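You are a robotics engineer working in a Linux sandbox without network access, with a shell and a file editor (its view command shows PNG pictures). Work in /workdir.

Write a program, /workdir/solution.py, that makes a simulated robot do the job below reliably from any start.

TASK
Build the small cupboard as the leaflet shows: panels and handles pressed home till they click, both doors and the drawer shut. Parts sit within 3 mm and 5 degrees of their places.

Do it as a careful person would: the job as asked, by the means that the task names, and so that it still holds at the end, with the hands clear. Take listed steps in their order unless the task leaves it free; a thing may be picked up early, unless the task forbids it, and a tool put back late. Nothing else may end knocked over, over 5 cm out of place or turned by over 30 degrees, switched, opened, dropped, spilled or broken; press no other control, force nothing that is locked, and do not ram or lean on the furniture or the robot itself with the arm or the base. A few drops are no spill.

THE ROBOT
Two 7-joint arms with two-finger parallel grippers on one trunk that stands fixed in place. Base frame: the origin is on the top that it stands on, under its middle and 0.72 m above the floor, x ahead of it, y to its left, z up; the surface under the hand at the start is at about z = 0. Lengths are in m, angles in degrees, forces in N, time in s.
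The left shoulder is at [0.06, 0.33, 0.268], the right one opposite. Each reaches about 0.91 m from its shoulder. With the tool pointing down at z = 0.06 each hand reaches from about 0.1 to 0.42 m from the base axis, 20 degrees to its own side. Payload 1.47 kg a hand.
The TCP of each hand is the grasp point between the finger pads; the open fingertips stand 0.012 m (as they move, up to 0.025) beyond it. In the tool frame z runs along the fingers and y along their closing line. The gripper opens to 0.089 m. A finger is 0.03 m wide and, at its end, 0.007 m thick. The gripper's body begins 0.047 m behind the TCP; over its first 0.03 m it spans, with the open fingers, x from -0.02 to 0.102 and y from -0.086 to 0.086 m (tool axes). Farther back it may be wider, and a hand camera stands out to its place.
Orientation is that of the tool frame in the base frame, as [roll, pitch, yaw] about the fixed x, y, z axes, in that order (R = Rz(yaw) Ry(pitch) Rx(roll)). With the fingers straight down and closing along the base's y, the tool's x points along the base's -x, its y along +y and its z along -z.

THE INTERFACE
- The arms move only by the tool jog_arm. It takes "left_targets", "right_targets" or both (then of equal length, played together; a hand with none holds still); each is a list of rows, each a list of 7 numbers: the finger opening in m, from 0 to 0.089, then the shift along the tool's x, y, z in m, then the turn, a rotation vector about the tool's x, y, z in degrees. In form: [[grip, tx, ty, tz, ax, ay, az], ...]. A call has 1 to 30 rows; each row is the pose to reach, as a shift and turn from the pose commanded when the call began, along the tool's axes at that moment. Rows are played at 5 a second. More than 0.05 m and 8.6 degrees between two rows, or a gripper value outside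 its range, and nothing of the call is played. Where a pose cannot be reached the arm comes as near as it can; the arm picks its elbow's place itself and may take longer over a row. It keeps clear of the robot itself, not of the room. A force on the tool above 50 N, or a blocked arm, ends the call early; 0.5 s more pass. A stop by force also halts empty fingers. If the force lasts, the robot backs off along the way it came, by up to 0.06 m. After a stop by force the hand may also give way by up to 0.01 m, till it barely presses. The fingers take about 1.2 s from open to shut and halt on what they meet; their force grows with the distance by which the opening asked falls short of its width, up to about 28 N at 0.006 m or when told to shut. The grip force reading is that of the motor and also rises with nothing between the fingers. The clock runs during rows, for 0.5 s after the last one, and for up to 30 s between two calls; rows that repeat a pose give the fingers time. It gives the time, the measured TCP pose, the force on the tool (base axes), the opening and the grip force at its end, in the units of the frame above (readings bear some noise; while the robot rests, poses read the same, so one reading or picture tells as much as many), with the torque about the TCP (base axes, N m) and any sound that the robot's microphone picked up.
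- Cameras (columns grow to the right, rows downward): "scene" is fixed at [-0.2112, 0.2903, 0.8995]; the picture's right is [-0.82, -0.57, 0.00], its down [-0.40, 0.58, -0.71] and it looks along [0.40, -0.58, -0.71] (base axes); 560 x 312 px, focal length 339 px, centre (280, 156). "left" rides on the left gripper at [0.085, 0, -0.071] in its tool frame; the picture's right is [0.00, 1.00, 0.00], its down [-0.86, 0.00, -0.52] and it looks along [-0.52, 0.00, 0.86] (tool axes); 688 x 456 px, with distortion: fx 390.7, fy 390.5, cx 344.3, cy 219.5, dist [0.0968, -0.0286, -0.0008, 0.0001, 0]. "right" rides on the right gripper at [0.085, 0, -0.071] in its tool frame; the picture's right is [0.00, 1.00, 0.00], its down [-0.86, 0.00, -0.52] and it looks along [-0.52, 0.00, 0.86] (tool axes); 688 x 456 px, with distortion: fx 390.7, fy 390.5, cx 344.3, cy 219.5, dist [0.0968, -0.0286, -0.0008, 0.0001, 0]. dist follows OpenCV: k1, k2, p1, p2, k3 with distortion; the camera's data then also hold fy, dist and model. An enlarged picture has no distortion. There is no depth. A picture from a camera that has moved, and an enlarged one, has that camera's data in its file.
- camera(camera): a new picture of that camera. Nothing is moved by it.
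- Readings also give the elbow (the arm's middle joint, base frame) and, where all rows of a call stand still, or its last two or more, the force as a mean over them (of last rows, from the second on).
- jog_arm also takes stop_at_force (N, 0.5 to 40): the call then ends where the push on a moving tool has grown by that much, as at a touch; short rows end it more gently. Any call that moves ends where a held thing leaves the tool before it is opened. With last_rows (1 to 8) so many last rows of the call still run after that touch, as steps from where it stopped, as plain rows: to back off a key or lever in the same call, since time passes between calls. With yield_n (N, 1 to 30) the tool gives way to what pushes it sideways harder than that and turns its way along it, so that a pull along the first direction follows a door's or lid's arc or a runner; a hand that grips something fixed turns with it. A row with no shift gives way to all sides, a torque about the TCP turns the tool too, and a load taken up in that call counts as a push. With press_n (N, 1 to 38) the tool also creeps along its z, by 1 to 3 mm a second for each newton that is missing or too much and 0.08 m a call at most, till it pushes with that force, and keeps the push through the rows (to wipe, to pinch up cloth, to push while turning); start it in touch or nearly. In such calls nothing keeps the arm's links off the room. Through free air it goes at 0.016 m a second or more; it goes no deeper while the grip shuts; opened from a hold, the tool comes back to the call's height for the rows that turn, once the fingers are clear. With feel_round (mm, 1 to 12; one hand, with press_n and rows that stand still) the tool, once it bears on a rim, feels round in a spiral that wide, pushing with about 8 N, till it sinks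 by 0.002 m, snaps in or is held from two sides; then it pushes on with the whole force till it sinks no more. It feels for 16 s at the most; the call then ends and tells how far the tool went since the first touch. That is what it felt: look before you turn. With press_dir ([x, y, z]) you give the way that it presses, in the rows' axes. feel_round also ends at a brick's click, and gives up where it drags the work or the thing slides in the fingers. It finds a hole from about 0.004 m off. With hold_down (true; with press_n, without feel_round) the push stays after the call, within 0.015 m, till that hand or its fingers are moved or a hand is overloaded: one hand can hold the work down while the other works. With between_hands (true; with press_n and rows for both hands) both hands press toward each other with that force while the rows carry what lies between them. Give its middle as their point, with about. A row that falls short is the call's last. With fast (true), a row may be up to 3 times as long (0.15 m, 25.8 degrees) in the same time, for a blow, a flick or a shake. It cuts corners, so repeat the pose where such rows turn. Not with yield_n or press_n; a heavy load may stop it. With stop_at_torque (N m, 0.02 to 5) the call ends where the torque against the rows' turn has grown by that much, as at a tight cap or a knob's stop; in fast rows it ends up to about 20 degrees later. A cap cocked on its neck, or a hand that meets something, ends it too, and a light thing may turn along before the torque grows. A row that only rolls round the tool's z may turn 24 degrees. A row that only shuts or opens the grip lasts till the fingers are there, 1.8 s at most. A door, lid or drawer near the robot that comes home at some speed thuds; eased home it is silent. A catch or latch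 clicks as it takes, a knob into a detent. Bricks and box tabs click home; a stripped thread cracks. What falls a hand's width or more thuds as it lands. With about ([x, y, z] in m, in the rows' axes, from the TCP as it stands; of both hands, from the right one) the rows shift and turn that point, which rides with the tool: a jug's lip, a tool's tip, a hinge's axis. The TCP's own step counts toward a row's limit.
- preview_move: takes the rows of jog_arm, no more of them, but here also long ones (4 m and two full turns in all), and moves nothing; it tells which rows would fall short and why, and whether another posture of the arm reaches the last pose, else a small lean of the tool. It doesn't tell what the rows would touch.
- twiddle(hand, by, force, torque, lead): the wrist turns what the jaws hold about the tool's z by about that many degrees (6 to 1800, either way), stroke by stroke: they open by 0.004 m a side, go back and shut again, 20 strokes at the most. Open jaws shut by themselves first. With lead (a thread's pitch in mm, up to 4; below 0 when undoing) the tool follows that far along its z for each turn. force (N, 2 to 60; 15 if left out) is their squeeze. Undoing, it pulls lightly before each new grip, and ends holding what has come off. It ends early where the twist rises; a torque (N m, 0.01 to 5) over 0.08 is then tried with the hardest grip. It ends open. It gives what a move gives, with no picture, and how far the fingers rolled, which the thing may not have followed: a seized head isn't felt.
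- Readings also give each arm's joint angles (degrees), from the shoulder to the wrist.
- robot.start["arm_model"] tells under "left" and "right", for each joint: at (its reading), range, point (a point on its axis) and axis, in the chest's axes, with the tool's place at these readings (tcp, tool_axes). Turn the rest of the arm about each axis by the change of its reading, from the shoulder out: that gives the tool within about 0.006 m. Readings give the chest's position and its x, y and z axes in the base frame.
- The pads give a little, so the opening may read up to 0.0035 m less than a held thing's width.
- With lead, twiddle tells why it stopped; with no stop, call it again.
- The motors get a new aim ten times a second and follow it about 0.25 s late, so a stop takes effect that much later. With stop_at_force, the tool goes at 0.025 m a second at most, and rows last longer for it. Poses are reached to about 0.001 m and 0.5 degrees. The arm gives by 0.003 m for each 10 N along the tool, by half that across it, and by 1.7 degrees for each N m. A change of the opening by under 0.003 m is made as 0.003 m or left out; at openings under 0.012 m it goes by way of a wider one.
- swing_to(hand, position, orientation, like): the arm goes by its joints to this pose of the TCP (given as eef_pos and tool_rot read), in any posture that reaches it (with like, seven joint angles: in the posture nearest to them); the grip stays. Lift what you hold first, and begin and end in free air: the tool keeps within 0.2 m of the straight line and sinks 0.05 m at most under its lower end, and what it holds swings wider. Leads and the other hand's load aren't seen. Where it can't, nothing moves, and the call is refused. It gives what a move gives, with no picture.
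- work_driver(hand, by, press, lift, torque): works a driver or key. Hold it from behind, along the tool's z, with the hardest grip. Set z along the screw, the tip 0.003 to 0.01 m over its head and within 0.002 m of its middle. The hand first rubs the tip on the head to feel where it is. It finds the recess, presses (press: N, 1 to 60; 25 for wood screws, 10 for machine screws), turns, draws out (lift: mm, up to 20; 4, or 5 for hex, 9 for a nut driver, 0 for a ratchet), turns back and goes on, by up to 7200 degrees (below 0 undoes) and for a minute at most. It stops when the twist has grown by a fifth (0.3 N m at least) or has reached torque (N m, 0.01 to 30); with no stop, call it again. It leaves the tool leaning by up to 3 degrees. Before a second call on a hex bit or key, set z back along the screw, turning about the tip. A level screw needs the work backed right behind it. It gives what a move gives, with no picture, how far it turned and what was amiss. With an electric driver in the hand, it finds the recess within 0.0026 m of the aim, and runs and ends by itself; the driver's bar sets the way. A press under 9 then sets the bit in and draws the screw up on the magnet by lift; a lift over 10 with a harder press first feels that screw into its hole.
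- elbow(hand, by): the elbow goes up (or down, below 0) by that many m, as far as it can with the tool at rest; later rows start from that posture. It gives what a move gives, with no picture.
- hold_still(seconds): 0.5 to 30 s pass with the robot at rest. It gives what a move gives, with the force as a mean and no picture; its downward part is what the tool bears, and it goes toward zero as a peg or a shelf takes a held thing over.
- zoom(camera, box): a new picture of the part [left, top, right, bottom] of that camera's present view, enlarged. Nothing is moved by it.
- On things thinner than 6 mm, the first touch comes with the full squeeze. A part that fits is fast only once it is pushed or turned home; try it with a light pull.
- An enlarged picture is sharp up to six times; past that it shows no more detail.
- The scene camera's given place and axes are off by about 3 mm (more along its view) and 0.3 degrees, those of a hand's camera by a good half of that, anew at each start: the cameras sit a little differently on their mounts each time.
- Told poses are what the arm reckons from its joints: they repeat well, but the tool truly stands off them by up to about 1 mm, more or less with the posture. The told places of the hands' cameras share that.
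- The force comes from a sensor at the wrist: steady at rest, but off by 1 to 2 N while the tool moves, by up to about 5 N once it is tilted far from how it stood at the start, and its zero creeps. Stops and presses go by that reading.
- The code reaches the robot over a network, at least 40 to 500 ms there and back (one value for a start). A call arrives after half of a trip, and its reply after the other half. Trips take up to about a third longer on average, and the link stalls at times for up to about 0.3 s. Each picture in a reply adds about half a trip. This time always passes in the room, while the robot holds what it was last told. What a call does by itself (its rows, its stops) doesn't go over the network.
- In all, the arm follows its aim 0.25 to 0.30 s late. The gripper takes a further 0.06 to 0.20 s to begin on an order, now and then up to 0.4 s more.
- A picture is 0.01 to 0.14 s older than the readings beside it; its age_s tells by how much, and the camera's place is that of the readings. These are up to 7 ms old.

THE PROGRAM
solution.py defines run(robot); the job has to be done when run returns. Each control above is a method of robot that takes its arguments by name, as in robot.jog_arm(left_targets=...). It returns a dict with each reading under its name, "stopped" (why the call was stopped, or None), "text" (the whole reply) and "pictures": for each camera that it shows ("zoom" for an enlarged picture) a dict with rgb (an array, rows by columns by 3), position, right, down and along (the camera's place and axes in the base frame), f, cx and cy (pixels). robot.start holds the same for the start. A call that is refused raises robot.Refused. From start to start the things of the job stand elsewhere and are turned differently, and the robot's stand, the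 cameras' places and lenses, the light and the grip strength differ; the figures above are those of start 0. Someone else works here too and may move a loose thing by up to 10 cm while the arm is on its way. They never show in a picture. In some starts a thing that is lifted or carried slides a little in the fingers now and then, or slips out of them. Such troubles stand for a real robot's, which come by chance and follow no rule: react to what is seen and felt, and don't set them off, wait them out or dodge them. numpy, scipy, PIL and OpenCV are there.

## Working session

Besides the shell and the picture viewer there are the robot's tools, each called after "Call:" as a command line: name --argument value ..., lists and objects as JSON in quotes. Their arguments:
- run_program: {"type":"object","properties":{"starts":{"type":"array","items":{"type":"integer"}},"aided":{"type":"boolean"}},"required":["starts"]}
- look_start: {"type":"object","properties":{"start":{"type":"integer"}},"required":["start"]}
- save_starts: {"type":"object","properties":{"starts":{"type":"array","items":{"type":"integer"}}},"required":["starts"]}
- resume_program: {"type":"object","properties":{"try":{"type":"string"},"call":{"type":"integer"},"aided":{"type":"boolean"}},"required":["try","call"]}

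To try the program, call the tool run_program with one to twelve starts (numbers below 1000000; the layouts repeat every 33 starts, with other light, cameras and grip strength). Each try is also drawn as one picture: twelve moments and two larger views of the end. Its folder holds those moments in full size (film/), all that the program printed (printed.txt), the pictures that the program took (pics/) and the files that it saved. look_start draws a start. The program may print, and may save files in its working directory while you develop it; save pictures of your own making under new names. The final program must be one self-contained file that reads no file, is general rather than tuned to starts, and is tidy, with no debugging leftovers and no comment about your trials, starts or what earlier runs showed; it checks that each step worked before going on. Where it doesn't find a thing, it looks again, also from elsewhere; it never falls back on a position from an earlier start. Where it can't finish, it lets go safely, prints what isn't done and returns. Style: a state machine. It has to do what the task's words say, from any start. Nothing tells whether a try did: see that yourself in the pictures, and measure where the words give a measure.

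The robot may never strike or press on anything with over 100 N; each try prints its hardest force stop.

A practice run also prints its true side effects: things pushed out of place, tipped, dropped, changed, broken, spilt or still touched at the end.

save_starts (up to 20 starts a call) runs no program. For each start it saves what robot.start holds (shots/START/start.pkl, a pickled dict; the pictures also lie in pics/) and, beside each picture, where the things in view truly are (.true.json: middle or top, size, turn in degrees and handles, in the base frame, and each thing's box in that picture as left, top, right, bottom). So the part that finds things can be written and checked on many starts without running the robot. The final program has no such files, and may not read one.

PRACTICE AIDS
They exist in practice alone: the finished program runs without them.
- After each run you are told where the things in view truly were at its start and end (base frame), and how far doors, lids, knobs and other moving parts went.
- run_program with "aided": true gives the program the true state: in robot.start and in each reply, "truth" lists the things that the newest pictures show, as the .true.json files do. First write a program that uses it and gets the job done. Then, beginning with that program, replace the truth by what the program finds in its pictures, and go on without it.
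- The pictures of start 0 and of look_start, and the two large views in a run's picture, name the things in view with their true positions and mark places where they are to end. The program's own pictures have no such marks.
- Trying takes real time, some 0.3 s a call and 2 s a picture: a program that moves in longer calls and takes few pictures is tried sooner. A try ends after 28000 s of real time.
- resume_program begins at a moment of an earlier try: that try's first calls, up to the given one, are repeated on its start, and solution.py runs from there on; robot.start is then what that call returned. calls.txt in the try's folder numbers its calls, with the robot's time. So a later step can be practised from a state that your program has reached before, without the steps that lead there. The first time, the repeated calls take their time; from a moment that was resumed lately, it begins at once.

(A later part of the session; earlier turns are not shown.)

```bash
cd /workdir; cat src/07_sight.py src/08_plan.py
```

```text
# ---------------------------------------------------------------- finding things

BOARDS = (PLINTH, SHELF, TOP)
ROUGH = (6, 3, 2)
CELL = 10 * MM
SEEN = 0.62
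ALL_SIDES = (20, 110, 200, 290)
FRONT = (290, 250, 325, 215)
IN_POCKET = (0.2, 0.15, 0, 0.5, 0, 0.15)


def square(centre, half):
    return centre[:2] + half * np.array(list(product(BOTH, BOTH)))


def by_merit(pair):
    return pair[0]


class Sight(World):
    """Finds the things with the hand cameras and keeps track of them."""

    def __init__(self, robot):
        super().__init__(robot)
        self.table = self.bare = self.insert = self.cupboard = None

    # ---- the first look over the table

    def overview(self, height=0.6, offset=0):
        """Pictures of the whole table within reach, from above."""
        views = []
        for arm, azimuth in ((self.left, 15), (self.left, -40), (self.right, 45), (self.right, -5), (self.right, -55)):
            with suppress(Trouble):
                arm.grip(0)
                self.travel(arm, looking(around(arm, azimuth + offset, 0.4), height, azimuth + offset, -3))
                views.append(self.view(arm))
        if not views:
            raise Trouble("the table cannot be looked over")
        return views

    def map_room(self, views):
        """Finds the table's outline, its bare wood and the leaflet."""
        grid = ground((-0.3, -1.1), (1.1, 0.9), CELL / 2)
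        wood = cv2.morphologyEx(np.uint8(evidence(views, "wood", grid) > 0.5), cv2.MORPH_OPEN, np.ones((7, 7)))
        hull = ConvexHull(grid[wood > 0][:, :2])
        self.table = hull.points[hull.vertices]
        inland = np.max(np.insert(grid[..., :2], 2, 1, axis=2) @ hull.equations.T, 2) < -0.04
        self.bare = grid[::2, ::2], wood[::2, ::2]
        white = np.uint8((evidence(views, "grey", grid) > 0) & inland)
        found = [(0.3, None)]
        for contour in cv2.findContours(white, cv2.RETR_EXTERNAL, cv2.CHAIN_APPROX_SIMPLE)[0]:
            ring = np.array([grid[i, j] for j, i in cv2.approxPolyDP(cv2.convexHull(contour), 3, True)[:, 0]])
            for a, b in zip(ring, np.roll(ring, -1, 0)):
                if np.linalg.norm(b - a) > 0.3 and np.cross(b - a, a)[2] > 0:
                    guess = flat(*(a + b)[:2] / 2, np.degrees(np.arctan2(*(b - a)[1::-1]))) @ LEAFLET_REST
                    found.append(fit(LEAFLET.shape, guess, views, MAST, reaches=(24, 12, 6, 4))[::-1])
        leaflet = max(found, key=by_merit)[1]
        wall = self.table[:, 0].max() / MM + 30
        self.fixed = np.vstack([TABLE, solids_of(box((wall, wall + 500), 2000, (0, 2000)))])
        if leaflet is not None:
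            self.things.append(Thing(LEAFLET, leaflet))
            back = leaflet @ shift(z=0.282) @ turn("x", 40)
            self.fixed = np.vstack([self.fixed, moved(solids_of(box(210, (0, 3), (-282, 0))), back)])
            self.floor = 0.15

    def candidates(self, kinds, views, region, without=(), count=3, rests=None, reaches=ROUGH):
        """The likeliest things of these kinds in a region of the table, the best first, each with its merit."""
        others, found = self.blockers(*without), []
        doubt = 0.03 if all(view.lens.calibrated for view in views) else 0.2
        for kind in kinds:
            guesses = [guess for rest in rests or kind.rests()
                       for guess in search(kind.shape, rest, views, region, others, count)]
            for score, guess in sorted(guesses, key=by_merit, reverse=True)[:2 * count]:
                if score > 0.3:
                    pose, share = fit(kind.shape, guess, views, others, (1, 1, doubt, 0, 0, 1), reaches=reaches)
                    merit = (score + share + agreement(kind.shape, pose, views, others, 0.6)) / 3
                    found.append((merit, Thing(kind, shift(z=(guess - pose)[2, 3]) @ pose)))
        return sorted(found, key=by_merit, reverse=True)

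    def count(self, kind):
        return sum(thing.kind is kind for thing in self.things)

    def vacant(self, thing):
        return all(clearance(thing.solids, other.solids) > -3 * MM for other in self.standing([thing]))

    def survey(self, attempt):
        """Looks the table over, and tells the names of the parts that are still missing."""
        views = self.overview(0.6 - 0.04 * attempt, 12 * attempt * (-1) ** attempt)
        if not self.count(LEAFLET):
            self.map_room(views)
        upright = [np.eye(4)]
        if self.insert is None:
            for merit, rack in self.candidates([FULL_RACK], views, self.table, (), 2, upright)[:1]:
                if merit > 0.5:
                    self.insert = Thing(INSERT, rack.pose)
                    self.things += [self.insert] + [Thing(kind, rack.pose @ pocket, pocket) for kind, pocket in POCKETS]
        for kind, number in ((DRAWER, 1), (HANDLE, 1), (CLIP, 2)):
            if self.count(kind) < number:
                rests = None if attempt or kind is HANDLE else upright
                for merit, thing in self.candidates([kind], views, self.table, (), 4 * number, rests):
                    if merit > 0.48 and self.count(kind) < number and self.vacant(thing):
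                        self.things.append(thing)
        boards = []
        for merit, board in self.candidates([PLAIN_BOARD], views, self.table, (), 10, upright):
            if merit > 0.45 and self.vacant(board):
                self.things.append(board)
                boards.append(board)
        for board in boards:
            if kinds := [kind for kind in BOARDS if not self.count(kind)]:
                with suppress(Trouble):
                    self.recognise(board, kinds)
        self.things = [thing for thing in self.things if thing.kind is not PLAIN_BOARD]
        self.cupboard = next((thing for thing in self.things if thing.kind is PLINTH), None)
        grid, bare = self.bare
        for thing in self.things:
            if thing.kind.grasps and thing.pocket is None:
                bare[distances(grid.reshape(-1, 3), thing.solids).min(1).reshape(bare.shape) < 0.03] = 1
        wanted = [*RACKED, *BOARDS, DRAWER, HANDLE, CLIP, CLIP]
        return sorted({kind.name for kind in wanted if self.count(kind) < wanted.count(kind)})

    def recognise(self, board, kinds):
        """Looks at a board from one side after the other, until it is plain which it is and how it lies."""
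        views = []
        for vantage in self.vantages(board)[:3]:
            views.append(self.look(*vantage, board.surroundings(0.035)))
            found = self.candidates(kinds, views, square(board.middle, 0.03), [board], 2, [np.eye(4)], (5, 2.5, 1.2))
            if not found or found[0][0] < 0.5:
                return
            merit, best = found[0]
            rivals = [m for m, rival in found if rival.kind is not best.kind or gap(rival.pose, best.pose)[1] > 20]
            if merit > max(0.68, 0.05 + max(rivals, default=0)):
                board.kind, board.pose = best.kind, best.pose
                return

    # ---- close looks

    def vantages(self, thing, arms=None, distance=None, sides=ALL_SIDES):
        """Arms and poses for a close look at a thing from these sides, the easiest first."""
        corners = thing.corners
        target = np.r_[thing.middle[:2], max(corners[:, 2].max() - 0.03, 0.01)]
        distance = distance or np.clip(0.14 + 0.8 * np.ptp(corners[:, :2], axis=0).max(), 0.2, 0.31)
        found = []
        for arm, side in product(arms or self.arms, sides):
            obstacles, hand = self.obstacles(arm, planning=True), arm.hand() if arm.load else hand_solids(WIDE)
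            for tilt, farther in ((31.15, 0), (12, 0), (45, 0.02), (45, 0.12)):
                pose = looking(target, distance + farther, yaw_of(thing.pose) + side, tilt)
                chain = clearance(moved(hand, pose), obstacles) > 0.02 and self.follow(arm, [pose], hand, obstacles)
                if chain:
                    effort = np.abs(chain[0] - arm.joints).max() / 200 + strain(chain[0]) + (tilt != 31.15)
                    found.append((effort + (abs(side % 180 - 90) > 45), arm, pose, chain[0]))
                    break
        return [entry[1:] for entry in sorted(found, key=by_merit)]

    def go_looking(self, arm, pose, joints):
        if not arm.load:
            arm.grip(WIDE)
        self.travel(arm, pose, joints)

    def look(self, arm, pose, joints, points=None):
        self.go_looking(arm, pose, joints)
        return self.view(arm, points)

    def circle(self, vantages, points=None, count=3):
        """Pictures from several of these vantages, all by the arm that has the most of them."""
        arms, views = [arm for arm, _, _ in vantages], []
        best = max(arms, key=lambda arm: min(arms.count(arm), count), default=None)
        for vantage in sorted([v for v in vantages if v[0] is best][:count], key=lambda vantage: vantage[2][6]):
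            with suppress(Trouble):
                views.append(self.look(*vantage, points))
        return best, views

    def blockers(self, *without):
        """The solids that may hide things: of the other things, and of what the hands hold."""
        loads = [moved(arm.load.thing.kind.shape.solids, arm.pose @ arm.load.seat) for arm in self.arms
                 if arm.load and arm.load.thing not in without]
        return np.vstack([MAST, *loads, *[thing.solids for thing in self.standing(without)]])

    def whole(self, thing):
        """A thing's shape, the insert's with what stands in it, and the solids of all else."""
        if thing is not self.insert:
            return thing.kind.shape, self.blockers(thing)
        racked = [other for other in self.standing() if other.pocket is not None]
        return joined([(INSERT, np.eye(4))] + [(t.kind, t.pocket) for t in racked], 6), self.blockers(thing, *racked)

    def note(self, thing, pose, arm=None):
        """Takes a new pose for a thing, and for what stands in its pockets."""
        for other in self.things:
            if thing is self.insert and other.pocket is not None:
                other.pose = pose @ inverse(thing.pose) @ other.pose
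        thing.pose, thing.seen_by, thing.lost = pose, arm, False

    def calibrate(self, arm):
        """Finds how the camera sits on its mount, from pictures of one board from all sides."""
        options = [(self.vantages(thing, [arm]), thing) for thing in self.standing()
                   if thing is self.cupboard or thing.kind in BOARDS]
        vantages, thing = max(options, key=lambda option: (min(len(option[0]), 3), option[1] is self.cupboard))
        views = self.circle(vantages, thing.corners, 4)[1]
        if len(views) > 1:
            shape, others = self.whole(thing)
            pose, share = fit(shape, thing.pose, views, others, reaches=(8, 5, 3, 2, 1, 0.6), calibrate=True)
            if share < 0.6:
                arm.lens.mount[:] = 0
                self.find(thing)
                raise Trouble(f"the {thing.kind.name} was not where it had been")
            self.note(thing, pose, arm if thing is self.cupboard else None)
        arm.lens.calibrated = True

    def observe(self, thing, arm):
        """Fits a thing to a new picture from where the hand is. Gives the picture if the thing was there."""
        view = self.view(arm, thing.surroundings(0.003 if thing.seen_by else 0.015))
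        shape, others = self.whole(thing)
        if thing.pocket is None:
            merit, pose = locate(shape, thing.pose, [view], others)
        else:
            upright = self.insert.pose @ thing.pocket
            merit, pose = locate(shape, upright, [view], others, IN_POCKET, upright)
        if merit < SEEN:
            return None
        self.note(thing, pose, arm)
        return view

    def inspect(self, thing, vantages):
        """Measures where a thing stands from one of the first vantages, and gives the picture."""
        for arm, pose, joints in vantages[:3]:
            self.go_looking(arm, pose, joints)
            if view := self.observe(thing, arm):
                return view
        thing.lost = True
        raise Trouble(f"the {thing.kind.name} is not where it was")

    # ---- things that were moved or dropped

    def find(self, thing):
        """Searches for a thing that is not where it was: close by first, then over the whole table."""
        last, bulky = thing.pose, thing in (self.cupboard, self.insert)
        thing.pocket = thing.seen_by = None
        shape, others = self.whole(thing)
        for attempt in range(4):
            if attempt < 2:
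                spot = Thing(PLAIN_BOARD, flat(*last[:2, 3], 45 * attempt))
                views = self.circle(self.vantages(spot, distance=0.45 + 0.1 * attempt))[1]
                guesses = [seek(shape, spot.middle, 0.25 + 0.15 * attempt, views, others, bulky)] if views else []
            else:
                views = self.overview(0.68 - 0.04 * attempt, 12 * (attempt - 2))
                found = self.candidates([thing.kind], views, self.table, [thing], 3, [np.eye(4)] if bulky else None)
                guesses = [(merit, guess.pose) for merit, guess in found[:3]]
            if any(merit > 0.4 and self.confirm(thing, pose, bulky) for merit, pose in guesses):
                return
            self.note(thing, last)
            thing.lost = True
        raise Impasse(f"the {thing.kind.name} is not to be found")

    def confirm(self, thing, guess, upright):
        """Looks closely from several sides at where a thing seems to be, and tells whether it is there."""
        self.note(thing, guess)
        arm, views = self.circle(self.vantages(thing), thing.surroundings(0.03))
        if not views:
            return False
        kind, (shape, others) = thing.kind, self.whole(thing)
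        merit, pose = max(locate(shape, guess, views, others, ON_TABLE if upright else FREE),
                          seek(shape, thing.middle, 0.06, views, others, upright), key=by_merit)
        thing.pocket = self.pocket_at(kind, pose)
        if thing.pocket is None and not upright:
            for rest in [rest @ twin for rest in kind.rests(0.03) for twin in kind.twins]:
                lying = kind.laid(rest, apply(pose, shape.middle), yaw_of(pose @ inverse(rest)))
                if np.abs(apply(lying, shape.corners) - apply(pose, shape.corners)).max() < 8 * MM:
                    merit, pose = max((merit - 0.08, pose), judged(shape, lying, views, others), key=by_merit)
                    break
        self.note(thing, pose, arm)
        return merit > SEEN - 0.05

    def pocket_at(self, kind, pose):
        """The frame of the pocket in which a part stands at this pose, or None."""
        return next((pocket for pocket in pockets_for(kind)
                     if np.all(np.less(gap(self.insert.pose @ pocket, pose), (6 * MM, 15)))), None)


# ---------------------------------------------------------------- the leaflet's steps, and which hand takes what

@dataclass(eq=False)
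class Step:
    """A part's seat in the cupboard; the way to it, as shifts in the cupboard's axes; the points of the part
    on which fingertips can press it home; how hard it is pushed in the hand, if it clicks; and the shift at
    which the hand leaves it."""
    kind: Kind
    seat: np.ndarray
    way: tuple
    spots: tuple
    push: float = 0.0
    short: np.ndarray = field(default_factory=shift)
    pokes: int = 0


def steps_of_leaflet():
    down = (mm(z=45), mm(z=14))

    def panels(back, side, z, top):
        beside = (mm(0, -7, top + 40), mm(0, -7, 14), mm(z=14))
        return [Step(back, mm(0, 52, z), (mm(7, 0, 45), mm(z=14)), [(0, 0, top + 8)], 32),
                *[Step(side, mm(82 * s, 0, z) @ turn("z", 90), beside, [(0, 0, top + 8)], 32) for s in BOTH]]

    return [*panels(TALL_BACK, TALL_SIDE, 22, 100),
            *[Step(kind, mm(43 * s, -53, 22), (mm(7 * s, -4, 140), mm(7 * s, -4, 14), mm(z=14)), [(-25 * s, -5, 45)])
              for kind, s in zip(DOORS, BOTH)],
            *[Step(CLIP, mm(25.75 * s, -53, 102.4), (mm(z=50), mm(z=26)), [(0, 0, 18)], 32) for s in BOTH],
            Step(SHELF, mm(z=122), down, [(0, 30, 30), (-75, 0, 22), (75, 0, 22)], 42),
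            *panels(LOW_BACK, LOW_SIDE, 144, 55),
            Step(TOP, mm(z=199), down, [(0, 45, 14), (-72, 0, 14), (72, 0, 14)], 42),
            Step(HANDLE, mm(z=223), down, [(0, 0, 40), (-30, 0, 40), (30, 0, 40)], 25),
            Step(DRAWER, mm(0, -57.5, 144), (mm(0, -125, 25), mm(0, -117, 1.5)), [(0, -19.5, 24)], short=mm(y=-37.5))]


@dataclass
class Move:
    """One carry: of what, by which arm and grasp, from which posture to which, and to where."""
    thing: Thing
    arm: Arm
    grasp: Grasp
    taking: np.ndarray
    putting: np.ndarray
    goal: np.ndarray
    cost: float
    final: bool = False


LOW = (mm(z=8),)


class Planner(Sight):
    """Chooses arms and grasps, and places to set a part down where it has to be taken anew."""

    def holds(self, thing, pose, way=(mm(z=60),)):
        """The arms and grasps that can take or leave a thing at a pose, each with its cost and posture."""
        result = {}
        for arm in self.arms:
            obstacles = self.obstacles(arm, [thing], planning=True)
            if pose is not thing.pose and clearance(moved(thing.kind.shape.solids, way[0] @ pose), obstacles) < 5 * MM:
                continue
            for index, grasp in enumerate(thing.kind.grasps):
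                tool, hand = pose @ grasp.tool, hand_solids(grasp.opening)
                poses = [tool, tool @ mm(z=-25), tool @ mm(z=-50), *[T @ tool for T in way[::-1]]]
                solids = moved(hand, poses)
                if lowest(solids) > 0.5 * MM and clearance(solids, obstacles) > 0.5 * MM:
                    loaded = np.vstack([hand, moved(thing.kind.shape.solids, inverse(grasp.tool))])
                    chain = self.follow(arm, [tool, *poses[2:]], loaded, obstacles)
                    if chain:
                        result[arm, index] = (grasp.cost + max(map(strain, chain)), chain[0])
        return result

    def clearings(self, thing):
        """Points of bare table with room for a part: one handy for each arm, and one for both."""
        grid, bare = self.bare
        radius = np.linalg.norm(np.ptp(thing.kind.shape.bounds, axis=0)) / 2
        spots = grid[cv2.distanceTransform(np.pad(bare[1:-1, 1:-1], 1), cv2.DIST_L2, 5) * CELL > radius]
        spots = spots[distances(spots, self.blockers(thing)).min(1) > radius + 0.01]
        reaches = [np.linalg.norm(spots[:, :2] - arm.shoulder[:2], axis=1) for arm in self.arms]
        costs = (*[abs(reach - 0.38) for reach in reaches], np.maximum(*reaches))
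        return spots[list({np.argmin(cost) for cost in costs if len(cost)})]

    def layovers(self, thing):
        """Poses in which a part can be left for a while: in a free pocket, on the cupboard or on bare table."""
        taken = [other.pocket for other in self.standing([thing]) if other.pocket is not None]
        poses = [self.insert.pose @ pocket for pocket in pockets_for(thing.kind)
                 if all(gap(pocket, other)[0] > MM for other in taken)]
        if thing.kind is HANDLE and self.cupboard.kind.shape.bounds[1, 2] > 0.2:
            poses += [self.cupboard.pose @ turn("z", yaw) @ mm(0, 74 if yaw % 180 else 44, 213) @ twin
                      for yaw in (0, 90, 180, 270) for twin in HANDLE.twins]
        return poses + [thing.kind.laid(rest @ twin, spot, yaw) for spot, rest, twin, yaw in product(
            self.clearings(thing), thing.kind.rests(), thing.kind.twins, range(0, 360, 45))]

    def seats(self, thing, step):
        """The ways of holding a part at its seat, for each of the turns that leave it the same."""
        axes = frame(rotation=self.cupboard.pose[:3, :3])
        way = [axes @ T @ inverse(axes @ step.short) for T in step.way]
        poses = [self.cupboard.pose @ step.short @ step.seat @ twin for twin in thing.kind.twins]
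        return [(pose, self.holds(thing, pose, way)) for pose in poses]

    def cheapest(self, thing, holds, targets):
        """The easiest carry from a set of holds to one of the (pose, holds) targets, or None."""
        moves = [Move(thing, arm, thing.kind.grasps[index], joints, there[arm, index][1], pose,
                      cost + there[arm, index][0] + 0.2 * (arm is not self.cupboard.seen_by))
                 for pose, there in targets for (arm, index), (cost, joints) in holds.items() if (arm, index) in there]
        return min(moves, key=lambda move: move.cost, default=None)

    def plan(self, thing, step):
        """The next carry that brings a part towards its seat."""
        here, targets, stations = self.holds(thing, thing.pose), self.seats(thing, step), []
        if move := self.make_way(thing, step, least(targets)):
            return move
        for hops in range(4):
            if move := self.cheapest(thing, here, targets):
                return replace(move, final=hops == 0)
            stations = stations or [(pose, self.holds(thing, pose)) for pose in self.layovers(thing)]
            targets = [(pose, {key: (cost + move.cost, joints) for key, (cost, joints) in holds.items()})
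                       for pose, holds in stations if (move := self.cheapest(thing, holds, targets))]
        raise Impasse(f"no hand can bring the {thing.kind.name} to its seat")

    def cramped(self):
        """How much too near the cupboard stands to a shoulder, which would sweep over it."""
        footprint = moved(PLAIN_BOARD.shape.solids, self.cupboard.pose)
        return max(0, 0.165 - distances(np.array([around(arm, 0, 0) for arm in self.arms]), footprint).min())

    def make_way(self, thing, step, effort):
        """The smallest move of the cupboard after which the work on it is easy, or at least possible; or None."""
        cupboard, start = self.cupboard, self.cupboard.pose
        if effort < np.inf and (effort + 30 * self.cramped() < 1.5 or step.kind in (RIGHT_DOOR, CLIP, SHELF)):
            return None
        here, obstacles = self.holds(cupboard, start, LOW), self.obstacles(self.left, [cupboard], planning=True)
        shifts, best, tries = np.arange(-4, 5) * 0.025, (np.inf if effort == np.inf else 1.0, None), 60
        changes = sorted(product(shifts, shifts, (0, -20, 20, -45, 45, -90, 90)),
                         key=lambda change: np.hypot(*change[:2]) / 0.04 + abs(change[2]) / 30)
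        for x, y, yaw in changes[1:] if here else ():
            cupboard.pose = goal = shift(x, y) @ start @ turn("z", yaw)
            way = [mm(z=10) @ T for T in line(start, goal, 0.01)]
            if 30 * self.cramped() + 0.2 < best[0] and clearance(moved(cupboard.kind.shape.solids, way), obstacles) > 5 * MM:
                bother, tries = least(self.seats(thing, step)) + 30 * self.cramped(), tries - 1
                if bother < best[0] and (move := self.cheapest(cupboard, here, [(goal, self.holds(cupboard, goal, LOW))])):
                    best = bother, move
                if best[0] < 1 or (tries < 0 and best[0] < np.inf):
                    break
        cupboard.pose = start
        return best[1]


def least(targets):
    """The lowest cost among (pose, holds) pairs."""
    return min((cost for _, holds in targets for cost, _ in holds.values()), default=np.inf)


def assembly(steps):
    """The cupboard after these steps. It can be lifted by the parts that are snapped into it."""
    holds = [replace(grasp, tool=step.seat @ grasp.tool) for step in steps if step.push and step.kind is not CLIP
             for grasp in step.kind.grasps if grasp.tool[2, 2] < -0.8]
    return Kind("cupboard", joined([(PLINTH, np.eye(4))] + [(step.kind, step.seat) for step in steps]), holds)
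```

```bash
cd /workdir; cat src/09_build.py
```

```text
# ---------------------------------------------------------------- handling the parts

ENTERED = 4.5 * MM
AROUND = ((0, 0), (0, 1.3), (0, -1.3), (1.8, 0), (-1.8, 0), (0, 2.6), (0, -2.6), (3.6, 0), (-3.6, 0))
HARDEST = 46


class Hands(Planner):
    """Takes, puts down and presses."""

    def take(self, move):
        """Looks at the thing from above its grasp, grips it and lifts it clear."""
        thing, arm, grasp = move.thing, move.arm, move.grasp
        arm.grip(grasp.opening)
        for _ in range(2):
            expected = thing.pose
            self.approach(arm, thing, grasp, move.taking)
            if not self.observe(thing, arm) and thing.seen_by is None:
                thing.lost, self.insert.lost = True, thing.pocket is not None
                raise Trouble(f"the {thing.kind.name} is not where it was")
            if gap(expected, thing.pose)[0] < 6 * MM:
                break
        tool, thing.seen_by = thing.pose @ grasp.tool, None
        above = thing.corners[:, 2].max() + 8 * MM - lowest(moved(arm.hand(), tool))
        near = tool @ shift(z=-np.clip(above / max(-tool[2, 2], 0.5), 0.015, 0.05))
        if clearance(moved(arm.hand(), [near, tool]), self.obstacles(arm, [thing])) < -1.5 * MM:
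            raise Trouble(f"the {thing.kind.name} has to be taken in another way")
        arm.settle(near)
        if arm.feel(frame((arm.aim - near)[:3, 3]) @ tool, 4, 4 * MM) and gap(arm.pose, tool)[0] > 2.5 * MM:
            arm.slide(near)
            raise Trouble(f"something is in the way of the fingers at the {thing.kind.name}")
        arm.grip(0)
        if abs(arm.width - grasp.width) > 3 * MM:
            arm.grip(grasp.opening)
            arm.slide(near)
            raise Trouble(f"the fingers missed the {thing.kind.name}")
        off = inverse(arm.pose) @ tool
        seat = shift(off[0, 3], 0, off[2, 3]) @ turn("y", np.degrees(rotation_vector(off)[1])) @ inverse(grasp.tool)
        arm.load = Load(thing, grasp, seat, thing.pose)
        if thing is self.cupboard:
            arm.slide(LOW[0] @ arm.aim, 2 * MM)
        else:
            way, thing.pocket = UP if thing.pocket is None else thing.pose[:3, 2], None
            arm.slide(frame(way * 0.035) @ arm.aim, 8 * MM)

    def approach(self, arm, thing, grasp, joints):
        """Goes to where the camera sees the thing well: backed off from the grasp, and beside a thin thing."""
        tool, hand = thing.pose @ grasp.tool, arm.hand()
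        size = np.ptp(apply(inverse(tool), thing.corners)[:, :2], axis=0)
        obstacles = self.obstacles(arm, planning=True)
        aside = np.sign(self.insert.pose[:3, 1] @ tool[:3, 1]) * 0.06 * (size[1] < 0.025 < size[0] / 2)
        for back, side in product((0.085 + 0.7 * size.min(), 0.085, 0.05), (-aside, aside, 0)):
            pose = tool @ shift(0, side, -back)
            chain = self.follow(arm, [tool, tool @ shift(z=-back / 2), pose], hand, obstacles, joints)
            if chain and clearance(moved(hand, pose), obstacles) > (5 * MM if side else 0):
                return self.travel(arm, pose, chain[-1])
        raise Trouble(f"the {arm.side} arm cannot get at the {thing.kind.name}")

    def look_across(self, arm):
        """Has the other camera measure how far the load has slid between the fingers."""
        load, other = arm.load, self.other(arm)
        shape, pose = load.thing.kind.shape, arm.pose @ load.seat
        middle, obstacles, hand = apply(pose, shape.middle), self.obstacles(other), hand_solids(WIDE)
        screens, offers = np.vstack([arm.links(arm.joints), self.blockers(load.thing)]), []
        for azimuth, tilt, distance in product(range(0, 360, 15), (70, 55), (0.27, 0.36, 0.48)):
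            vantage = looking(middle, distance, azimuth, tilt)
            eye = (vantage @ CAMERA)[:3, 3]
            facing = abs(unit(eye - middle) @ arm.pose[:3, 1])
            if (facing > 0.4 and distances(np.linspace(middle, eye, 12)[2:], screens).min() > 0.035
                    and clearance(moved(hand, vantage), obstacles) > 0.03
                    and (chain := self.follow(other, [vantage], hand, obstacles))):
                offers.append((strain(chain[0]) + distance - 4 * facing, vantage, chain[0]))
        other.grip(WIDE)
        for _, vantage, joints in sorted(offers, key=by_merit)[:6]:
            with suppress(Trouble):
                self.travel(other, vantage, joints, alone=False)
                break
        else:
            return
        view = self.view(other, Thing(load.thing.kind, pose).surroundings(0.04))
        self.park(other)
        others = np.vstack([self.blockers(load.thing), moved(finger_solids(arm.width)[:4], arm.pose)])
        merit, found = locate(shape, pose, [view], others, (0.7, 0.05, 1.3, 0, 1.3, 0), arm.pose @ mm(z=15))
        seat = inverse(arm.pose) @ found
        seat = shift(y=(load.seat - seat)[1, 3]) @ seat
        if merit > SEEN and np.abs(apply(seat, shape.corners) - apply(load.seat, shape.corners)).max() > 2.5 * MM:
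            load.seat = seat

    def lower(self, arm, goal, shifts):
        """Lets the load sink to the goal, shifted this way and that till it gets there. Gives what the
        force read before the touch, or None."""
        for x, y in shifts:
            arm.settle(arm.holding(mm(z=14) @ goal @ mm(x, y)))
            rest, arm.heard = arm.force, ""
            for force in (3.5, 6, 8):
                touched = arm.feel(shift(z=-arm.height(goal) - 5 * MM) @ arm.aim, force)
                if not touched or not 2.5 * MM < arm.height(goal) < 6.5 * MM:
                    break
            if touched and (arm.height(goal) < ENTERED or "snap" in arm.heard):
                return rest
            if not touched:
                break
        arm.slide(mm(z=14 - arm.height(goal) / MM) @ arm.aim)
        return None

    def sound(self, arm, goal):
        """Touches down with the tabs beside their slots, to learn how low the load hangs."""
        above, tabs = mm(z=14) @ goal, -arm.load.thing.kind.shape.bounds[0, 2]
        if arm.feel(arm.holding(above), 3, 4 * MM) or arm.feel(arm.holding(goal), 2.5):
            arm.load.seat = inverse(arm.pose) @ shift(z=tabs - arm.height(goal)) @ arm.pose @ arm.load.seat
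        arm.slide(arm.holding(above))

    def let_go(self, arm):
        """Opens the fingers and backs off."""
        load, arm.load = arm.load, None
        load.thing.seen_by = None
        arm.grip(load.grasp.opening)
        arm.slide(arm.aim @ mm(z=-50), 10 * MM)

    def put_down(self, arm, goal, joints=None):
        """Sets the load down on the table, in a pocket or on the cupboard."""
        thing = arm.load.thing
        pocket = self.pocket_at(thing.kind, goal)
        if thing is self.cupboard:
            arm.slide(arm.holding(LOW[0] @ goal), 8 * MM)
        else:
            self.travel(arm, arm.holding(mm(z=60) @ goal), joints)
        if pocket is not None:
            goal = self.insert.pose @ pocket
            for shifts in (AROUND[:3], AROUND):
                if not arm.feel(arm.holding(mm(z=14) @ goal), 4, 4 * MM) and self.lower(arm, goal, shifts) is not None:
                    break
                arm.slide(arm.holding(mm(z=140) @ goal), 0.015)
                self.look_across(arm)
            else:
                raise Trouble(f"the {thing.kind.name} does not go into its pocket")
        elif thing is self.cupboard or not arm.feel(arm.holding(mm(z=14) @ goal), 4, 4 * MM):
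            arm.feel(arm.holding(mm(z=-4) @ goal), 2.5)
        thing.pose, thing.pocket = shift(*(arm.pose @ arm.load.seat - goal)[:2, 3]) @ goal, pocket
        self.let_go(arm)

    def lay_aside(self, arm):
        """Lowers the load as it hangs, onto bare table if the arm gets there, and lets it go."""
        thing, hand, obstacles = arm.load.thing, arm.hand(), self.obstacles(arm, planning=True)
        hanging = frame(rotation=(arm.pose @ arm.load.seat)[:3, :3])
        rest = shift(z=MM - lowest(moved(hand, arm.holding(hanging)))) @ hanging
        for spot, yaw in product(self.clearings(thing), range(0, 360, 45)):
            tools = [arm.holding(mm(z=z) @ thing.kind.laid(rest, spot, yaw)) for z in (60, 0)]
            if clearance(moved(hand, tools), obstacles) > 0 and (chain := self.follow(arm, tools, hand, obstacles)):
                with suppress(Trouble):
                    self.travel(arm, tools[0], chain[0])
                break
        if arm.load:
            arm.feel(shift(z=-lowest(moved(hand, arm.aim)) - 4 * MM) @ arm.aim, 3, 3 * MM)
            thing.pose, thing.lost = arm.pose @ arm.load.seat, True
            self.let_go(arm)

    def press(self, arm, most, rest):
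        """Pushes down ever harder till it clicks, keeps the push straight, and eases it again. `rest` is
        what the force read before the touch."""
        start = arm.pose
        for force in np.linspace(most / 5, most, 5):
            goal = frame(-arm.give((UP * force - arm.force + rest) * [0.5, 0.5, 1])) @ arm.aim
            if "snap" in arm.heard or gap(arm.pose, start)[0] > 0.015 or not arm.jog(line(arm.aim, goal, MM) + [goal]):
                break
        arm.jog([frame(arm.give(arm.force - rest)) @ arm.aim] * 2)
        return "snap" in arm.heard

    def point_at(self, thing, spot, way, run=0.0, leans=(0,)):
        """Brings the shut fingers of a hand 12 mm before a spot that is to be pushed, and gives that arm."""
        hand, offers = hand_solids(0), []
        tip = apply(shift(z=fingertips(0)), corners_of(np.array([[-16, -7, 0], [16, 7, 0]]) * MM))
        for arm, lean, yaw in product(self.arms, leans, (0, 90, 180, 270)):
            tool = frame(rotation=self.cupboard.pose[:3, :3]) @ turn("x", lean) @ turn("z", yaw) @ DOWN
            ends = apply(tool, tip)
            tool[:3, 3] = spot - ends.mean(0) - way * np.max((ends - ends.mean(0)) @ way)
            poses = [frame(way * ahead) @ tool for ahead in (-12 * MM, -4 * MM, run - 2 * MM)]
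            obstacles = self.obstacles(arm, [thing], planning=True)
            room = min(clearance(moved(hand, poses), obstacles), clearance(moved(hand, poses[:2]), thing.solids))
            if room > MM and (chain := self.follow(arm, poses, hand, obstacles)):
                effort = strain(chain[0]) + np.abs(chain[0] - arm.joints).max() / 200
                offers.append((effort + (arm is not self.cupboard.seen_by), arm, poses[0], chain[0]))
        if not offers:
            return None
        _, arm, start, joints = min(offers, key=by_merit)
        arm.grip(0)
        self.travel(arm, start, joints)
        arm.settle(start)
        return arm


# ---------------------------------------------------------------- the state machine

PATIENCE = 8


class Builder(Hands):
    """Each state is a method that does its part of the work and gives the next state."""

    def __init__(self, robot):
        super().__init__(robot)
        self.steps, self.done = steps_of_leaflet(), []
        self.surveyed, self.checked = False, True
        self.move = self.twin = self.placed = None
        self.troubles, self.misses = Counter(), 0

    def run(self):
        state = self.choose
        while state:
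            try:
                state = state()
            except Trouble as trouble:
                print(f"Trouble: {trouble}.")
                self.troubles[len(self.done)] += trouble.weight
                state = self.recover if self.troubles[len(self.done)] < PATIENCE else None
        self.finish()

    @property
    def step(self):
        return self.steps[0]

    def seat(self, offset=np.eye(4)):
        """Where the part is to go, moved by `offset` in the cupboard's axes."""
        return self.cupboard.pose @ offset @ self.step.seat @ self.twin

    def choose(self):
        if not self.surveyed:
            return self.look_around
        if any(thing.lost for thing in self.things):
            return self.search
        if self.placed:
            return self.press_home if self.step.push else self.shut
        if not self.checked:
            return self.check
        if not self.steps:
            return None
        seat = (self.cupboard.pose @ self.step.seat)[:3, 3]
        thing = min([thing for thing in self.things if thing.kind is self.step.kind],
                    key=lambda thing: (thing.pocket is not None, np.linalg.norm(thing.middle - seat)))
        self.move = self.plan(thing, self.step)
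        return self.measure

    def look_around(self):
        if missing := self.survey(self.troubles[0] % 4):
            raise Trouble("not found: " + ", ".join(missing))
        self.surveyed = True
        return self.choose

    def search(self):
        self.cupboard.seen_by = self.insert.seen_by = None
        self.checked = not self.done
        for thing in self.things:
            if thing.lost:
                self.find(thing)
        return self.choose

    def measure(self):
        """Has the hand that is to carry the part measure where it comes from and where it goes."""
        move = self.move
        for arm in (self.other(move.arm), move.arm):
            if not arm.lens.calibrated:
                self.calibrate(arm)
        racked = move.thing.pocket is not None or self.pocket_at(move.thing.kind, move.goal) is not None
        for base, needed in ((self.insert, racked), (self.cupboard, move.final)):
            if needed and base.seen_by is not move.arm:
                vantages = self.vantages(base, [move.arm]) or self.vantages(base)
                if vantages and base.seen_by is not vantages[0][0]:
                    self.inspect(base, vantages)
                    return self.choose
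        return self.fetch

    def fetch(self):
        move = self.move
        turned = inverse(self.cupboard.pose @ self.step.seat) @ move.goal
        self.twin, self.misses = min(move.thing.kind.twins, key=lambda twin: gap(twin, turned)[1]), 0
        self.take(move)
        return self.bring if move.final else self.lay_over

    def lay_over(self):
        self.put_down(self.move.arm, self.move.goal, self.move.putting)
        return self.choose

    def bring(self):
        arm, step = self.move.arm, self.step
        self.travel(arm, arm.holding(self.seat(step.way[0])), self.move.putting)
        if self.misses:
            self.sound(arm, self.seat(shift(*step.way[0][:2, 3])))
        for offset in step.way[1:]:
            if arm.feel(arm.holding(self.seat(offset)), 5, 5 * MM):
                return self.realign
        return {CLIP: self.fit_clip, DRAWER: self.slide_drawer}.get(step.kind, self.insert_part)

    def realign(self):
        """After a miss: backs the part out. A panel is measured anew in the fingers, others are put back."""
        arm = self.move.arm
        self.misses += 1
        back = self.seat(self.step.way[0])[:3, 3] - (arm.pose @ arm.load.seat)[:3, 3]
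        for share in ([1, 1, 0], [0, 0, 1]) if self.step.kind is DRAWER else ([0, 0, 1], [1, 1, 0]):
            arm.slide(frame(back * share) @ arm.aim, 0.015)
        self.cupboard.seen_by = None
        if self.misses > 3 or self.step.kind not in RACKED:
            raise Trouble(f"the {self.step.kind.name} does not go into its seat")
        arm.slide(mm(z=max(0, 130 - self.step.way[0][2, 3] / MM)) @ arm.aim)
        self.look_across(arm)
        self.inspect(self.cupboard, self.vantages(self.cupboard, [arm]) or self.vantages(self.cupboard))
        return self.bring

    def insert_part(self):
        arm, step = self.move.arm, self.step
        rest = self.lower(arm, self.seat(), AROUND if self.misses else AROUND[:1 if step.kind in RACKED else 5])
        if rest is None:
            return self.realign
        clicked = step.push and self.press(arm, step.push, rest)
        return self.release if clicked or arm.height(self.seat()) < 3.5 * MM else self.realign

    def fit_clip(self):
        """The clip goes in tipped, till its low end meets the notch's end, and is then brought level."""
        arm, step = self.move.arm, self.step
        side = np.sign(step.seat[0, 3])
        pivot = step.seat @ mm(18 * side, 0, 13)

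        def tipped(x, y, z, angle=8):
            return arm.holding(self.seat(mm(x * side, y, z) @ pivot @ turn("y", angle * side) @ inverse(pivot)))

        for y in (0, 1.3, -1.3, 2.6, -2.6):
            arm.settle(tipped(-2, y, 20))
            rest, arm.heard = arm.force, ""
            if not arm.feel(tipped(-2, y, 2.5), 3):
                break
        else:
            return self.realign
        for x in (0, 2, -2):
            rows = ((-1, 8), (0.3, 8), (1.5, 8), (1.5, 6), (1.5, 4), (1, 2), (0.5, 0), (0, 0), (0, 0))
            arm.jog([tipped(x + ahead, y, 2.5, angle) for ahead, angle in rows], stop_at_force=8)
            arm.feel(tipped(x, y, -2, 0), 4)
            if arm.height(self.seat()) < 3.5 * MM:
                self.press(arm, step.push, rest)
                return self.release
            arm.trace([tipped(x, y, 7, 0), tipped(-2, y, 7), tipped(-2, y, 2.5)], 3 * MM)
        return self.realign

    def slide_drawer(self):
        """The drawer's back passes between shelf and top, and then between the sides. Where it catches,
        the torque tells on which side."""
        arm, cupboard, aside = self.move.arm, self.cupboard.pose, np.zeros(3)
        depth = DRAWER.shape.bounds[1, 1]

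        def back():
            return apply(inverse(cupboard) @ arm.pose @ arm.load.seat, (0, depth, 0.026))

        def with_back_at(y):
            return arm.holding(self.seat(frame(aside) @ shift(0, y - depth - self.step.seat[1, 3], 1.5 * MM)))

        y = -0.062
        for _ in range(10):
            arm.settle(with_back_at(y - 3 * MM))
            force, torque = arm.force, arm.torque
            if not arm.nudge(with_back_at(max(y + 8 * MM, -0.036))):
                break
            lever = arm.pose[:3, 3] - apply(cupboard, back())
            away = np.cross(Y, (arm.torque - torque + np.cross(lever, arm.force - force)) @ cupboard[:3, :3])
            y = back()[1]
            arm.slide(with_back_at(y - 3 * MM))
            aside += 1.3 * MM * np.sign(away) * (Z if y < -0.051 else X)
        else:
            return self.realign
        arm.nudge(with_back_at((self.step.short @ self.step.seat)[1, 3] + depth), 5 * MM, 2)
        return self.release if back()[1] > -0.02 else self.realign

    def release(self):
        arm, step = self.move.arm, self.step
        self.placed = arm.load.thing
        self.placed.pose = arm.pose @ arm.load.seat if step.kind is DRAWER else self.cupboard.pose @ step.seat
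        if "snap" in arm.heard and step.push or step.kind in DOORS:
            self.count_in()
        self.let_go(arm)
        return self.choose

    def press_home(self):
        """Presses with shut fingers on a part that has not clicked in the hand."""
        for spot in self.step.spots:
            if arm := self.point_at(self.placed, apply(self.placed.pose, np.array(spot) * MM), -UP):
                rest, arm.heard = arm.force, ""
                if arm.feel(mm(z=-20) @ arm.aim, 4):
                    self.press(arm, HARDEST, rest)
                if "snap" in arm.heard:
                    self.count_in()
                arm.slide(mm(z=15) @ arm.aim)
                if not self.placed:
                    return self.choose
        self.placed.lost, self.placed = True, None
        raise Trouble(f"the {self.step.kind.name} does not click")

    def shut(self):
        """Pushes a door or the drawer to."""
        step, way = self.step, self.cupboard.pose[:3, 1]
        spot, home = (apply(pose, np.array(step.spots[0]) * MM)
                      for pose in (self.placed.pose, self.cupboard.pose @ step.seat))
        run = (home - spot) @ way
        arm = self.point_at(self.placed, spot, way, run, (0, 12, 25, 45, 65))
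        step.pokes += 1
        if arm:
            arm.nudge(frame(way * (12 * MM + run - 4 * MM)) @ arm.aim, 6 * MM, 2)
            arm.nudge(frame(way * (4 + 2 * step.pokes + 4 * (step.kind is DRAWER)) * MM) @ arm.aim)
            arm.slide(frame(-way * 0.015) @ arm.aim)
        self.count_in()
        return self.choose

    def count_in(self):
        """Books the placed part as one of the cupboard's."""
        print(f"The {self.step.kind.name} is in.")
        self.things.remove(self.placed)
        self.done.append(self.steps.pop(0))
        self.cupboard.kind, self.placed, self.checked = assembly(self.done), None, False

    def check(self):
        """Looks where the cupboard stands, and after work on its front whether doors and drawer are shut."""
        cupboard, arm, last = self.cupboard, self.move.arm, self.done[-1].kind
        front = last in (*DOORS, CLIP, DRAWER) and (self.vantages(cupboard, [arm], sides=FRONT)
                                                    or self.vantages(cupboard, sides=FRONT))
        view = self.inspect(cupboard, front or self.vantages(cupboard, [arm]) or self.vantages(cupboard))
        for step in [step for step in self.done if front and not step.push]:
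            rest, seat = [other for other in self.done if other is not step], cupboard.pose @ step.seat
            others = np.vstack([self.blockers(cupboard), moved(assembly(rest).shape.solids, cupboard.pose)])
            freedom = (0.03, 1, 0.03, 0, 0, 0) if step.kind is DRAWER else (0.03, 0.03, 0.03, 0, 0, 1.5)
            merit, pose = locate(step.kind.shape, seat, [view], others, freedom, seat @ mm(37 * np.sign(step.seat[0, 3])))
            ajar = step.spots[0][1] * MM - apply(inverse(seat) @ pose, np.array(step.spots[0]) * MM)[1]
            gone = merit < 0.4 and (last in DOORS or step.kind is DRAWER)
            if gone or merit > 0.55 and ajar > (2 + 0.7 * step.pokes) * MM:
                self.things.append(Thing(step.kind, pose, lost=gone))
                self.placed, self.done, cupboard.kind = None if gone else self.things[-1], rest, assembly(rest)
                self.steps.insert(0, step)
                raise Trouble(f"the {step.kind.name} " + ("is not in its seat" if gone else "stands ajar"))
        self.checked = True
        return self.choose

    def recover(self):
        """Puts back what a hand holds, or lays it aside if that has failed."""
        for arm in self.arms:
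            if arm.load and arm.load.origin is None:
                self.lay_aside(arm)
            elif arm.load:
                origin, arm.load.origin = arm.load.origin, None
                self.put_down(arm, origin)
        return self.choose

    def finish(self):
        for action, arm in product((self.lay_aside, self.park), self.arms):
            with suppress(Trouble):
                if arm.load or action == self.park:
                    action(arm)
        if self.steps:
            print("Not done:", ", ".join(step.kind.name for step in self.steps))
        else:
            print("The cupboard is built." if self.checked else "The cupboard is built, but could not be looked over.")


def run(robot):
    Builder(robot).run()
```

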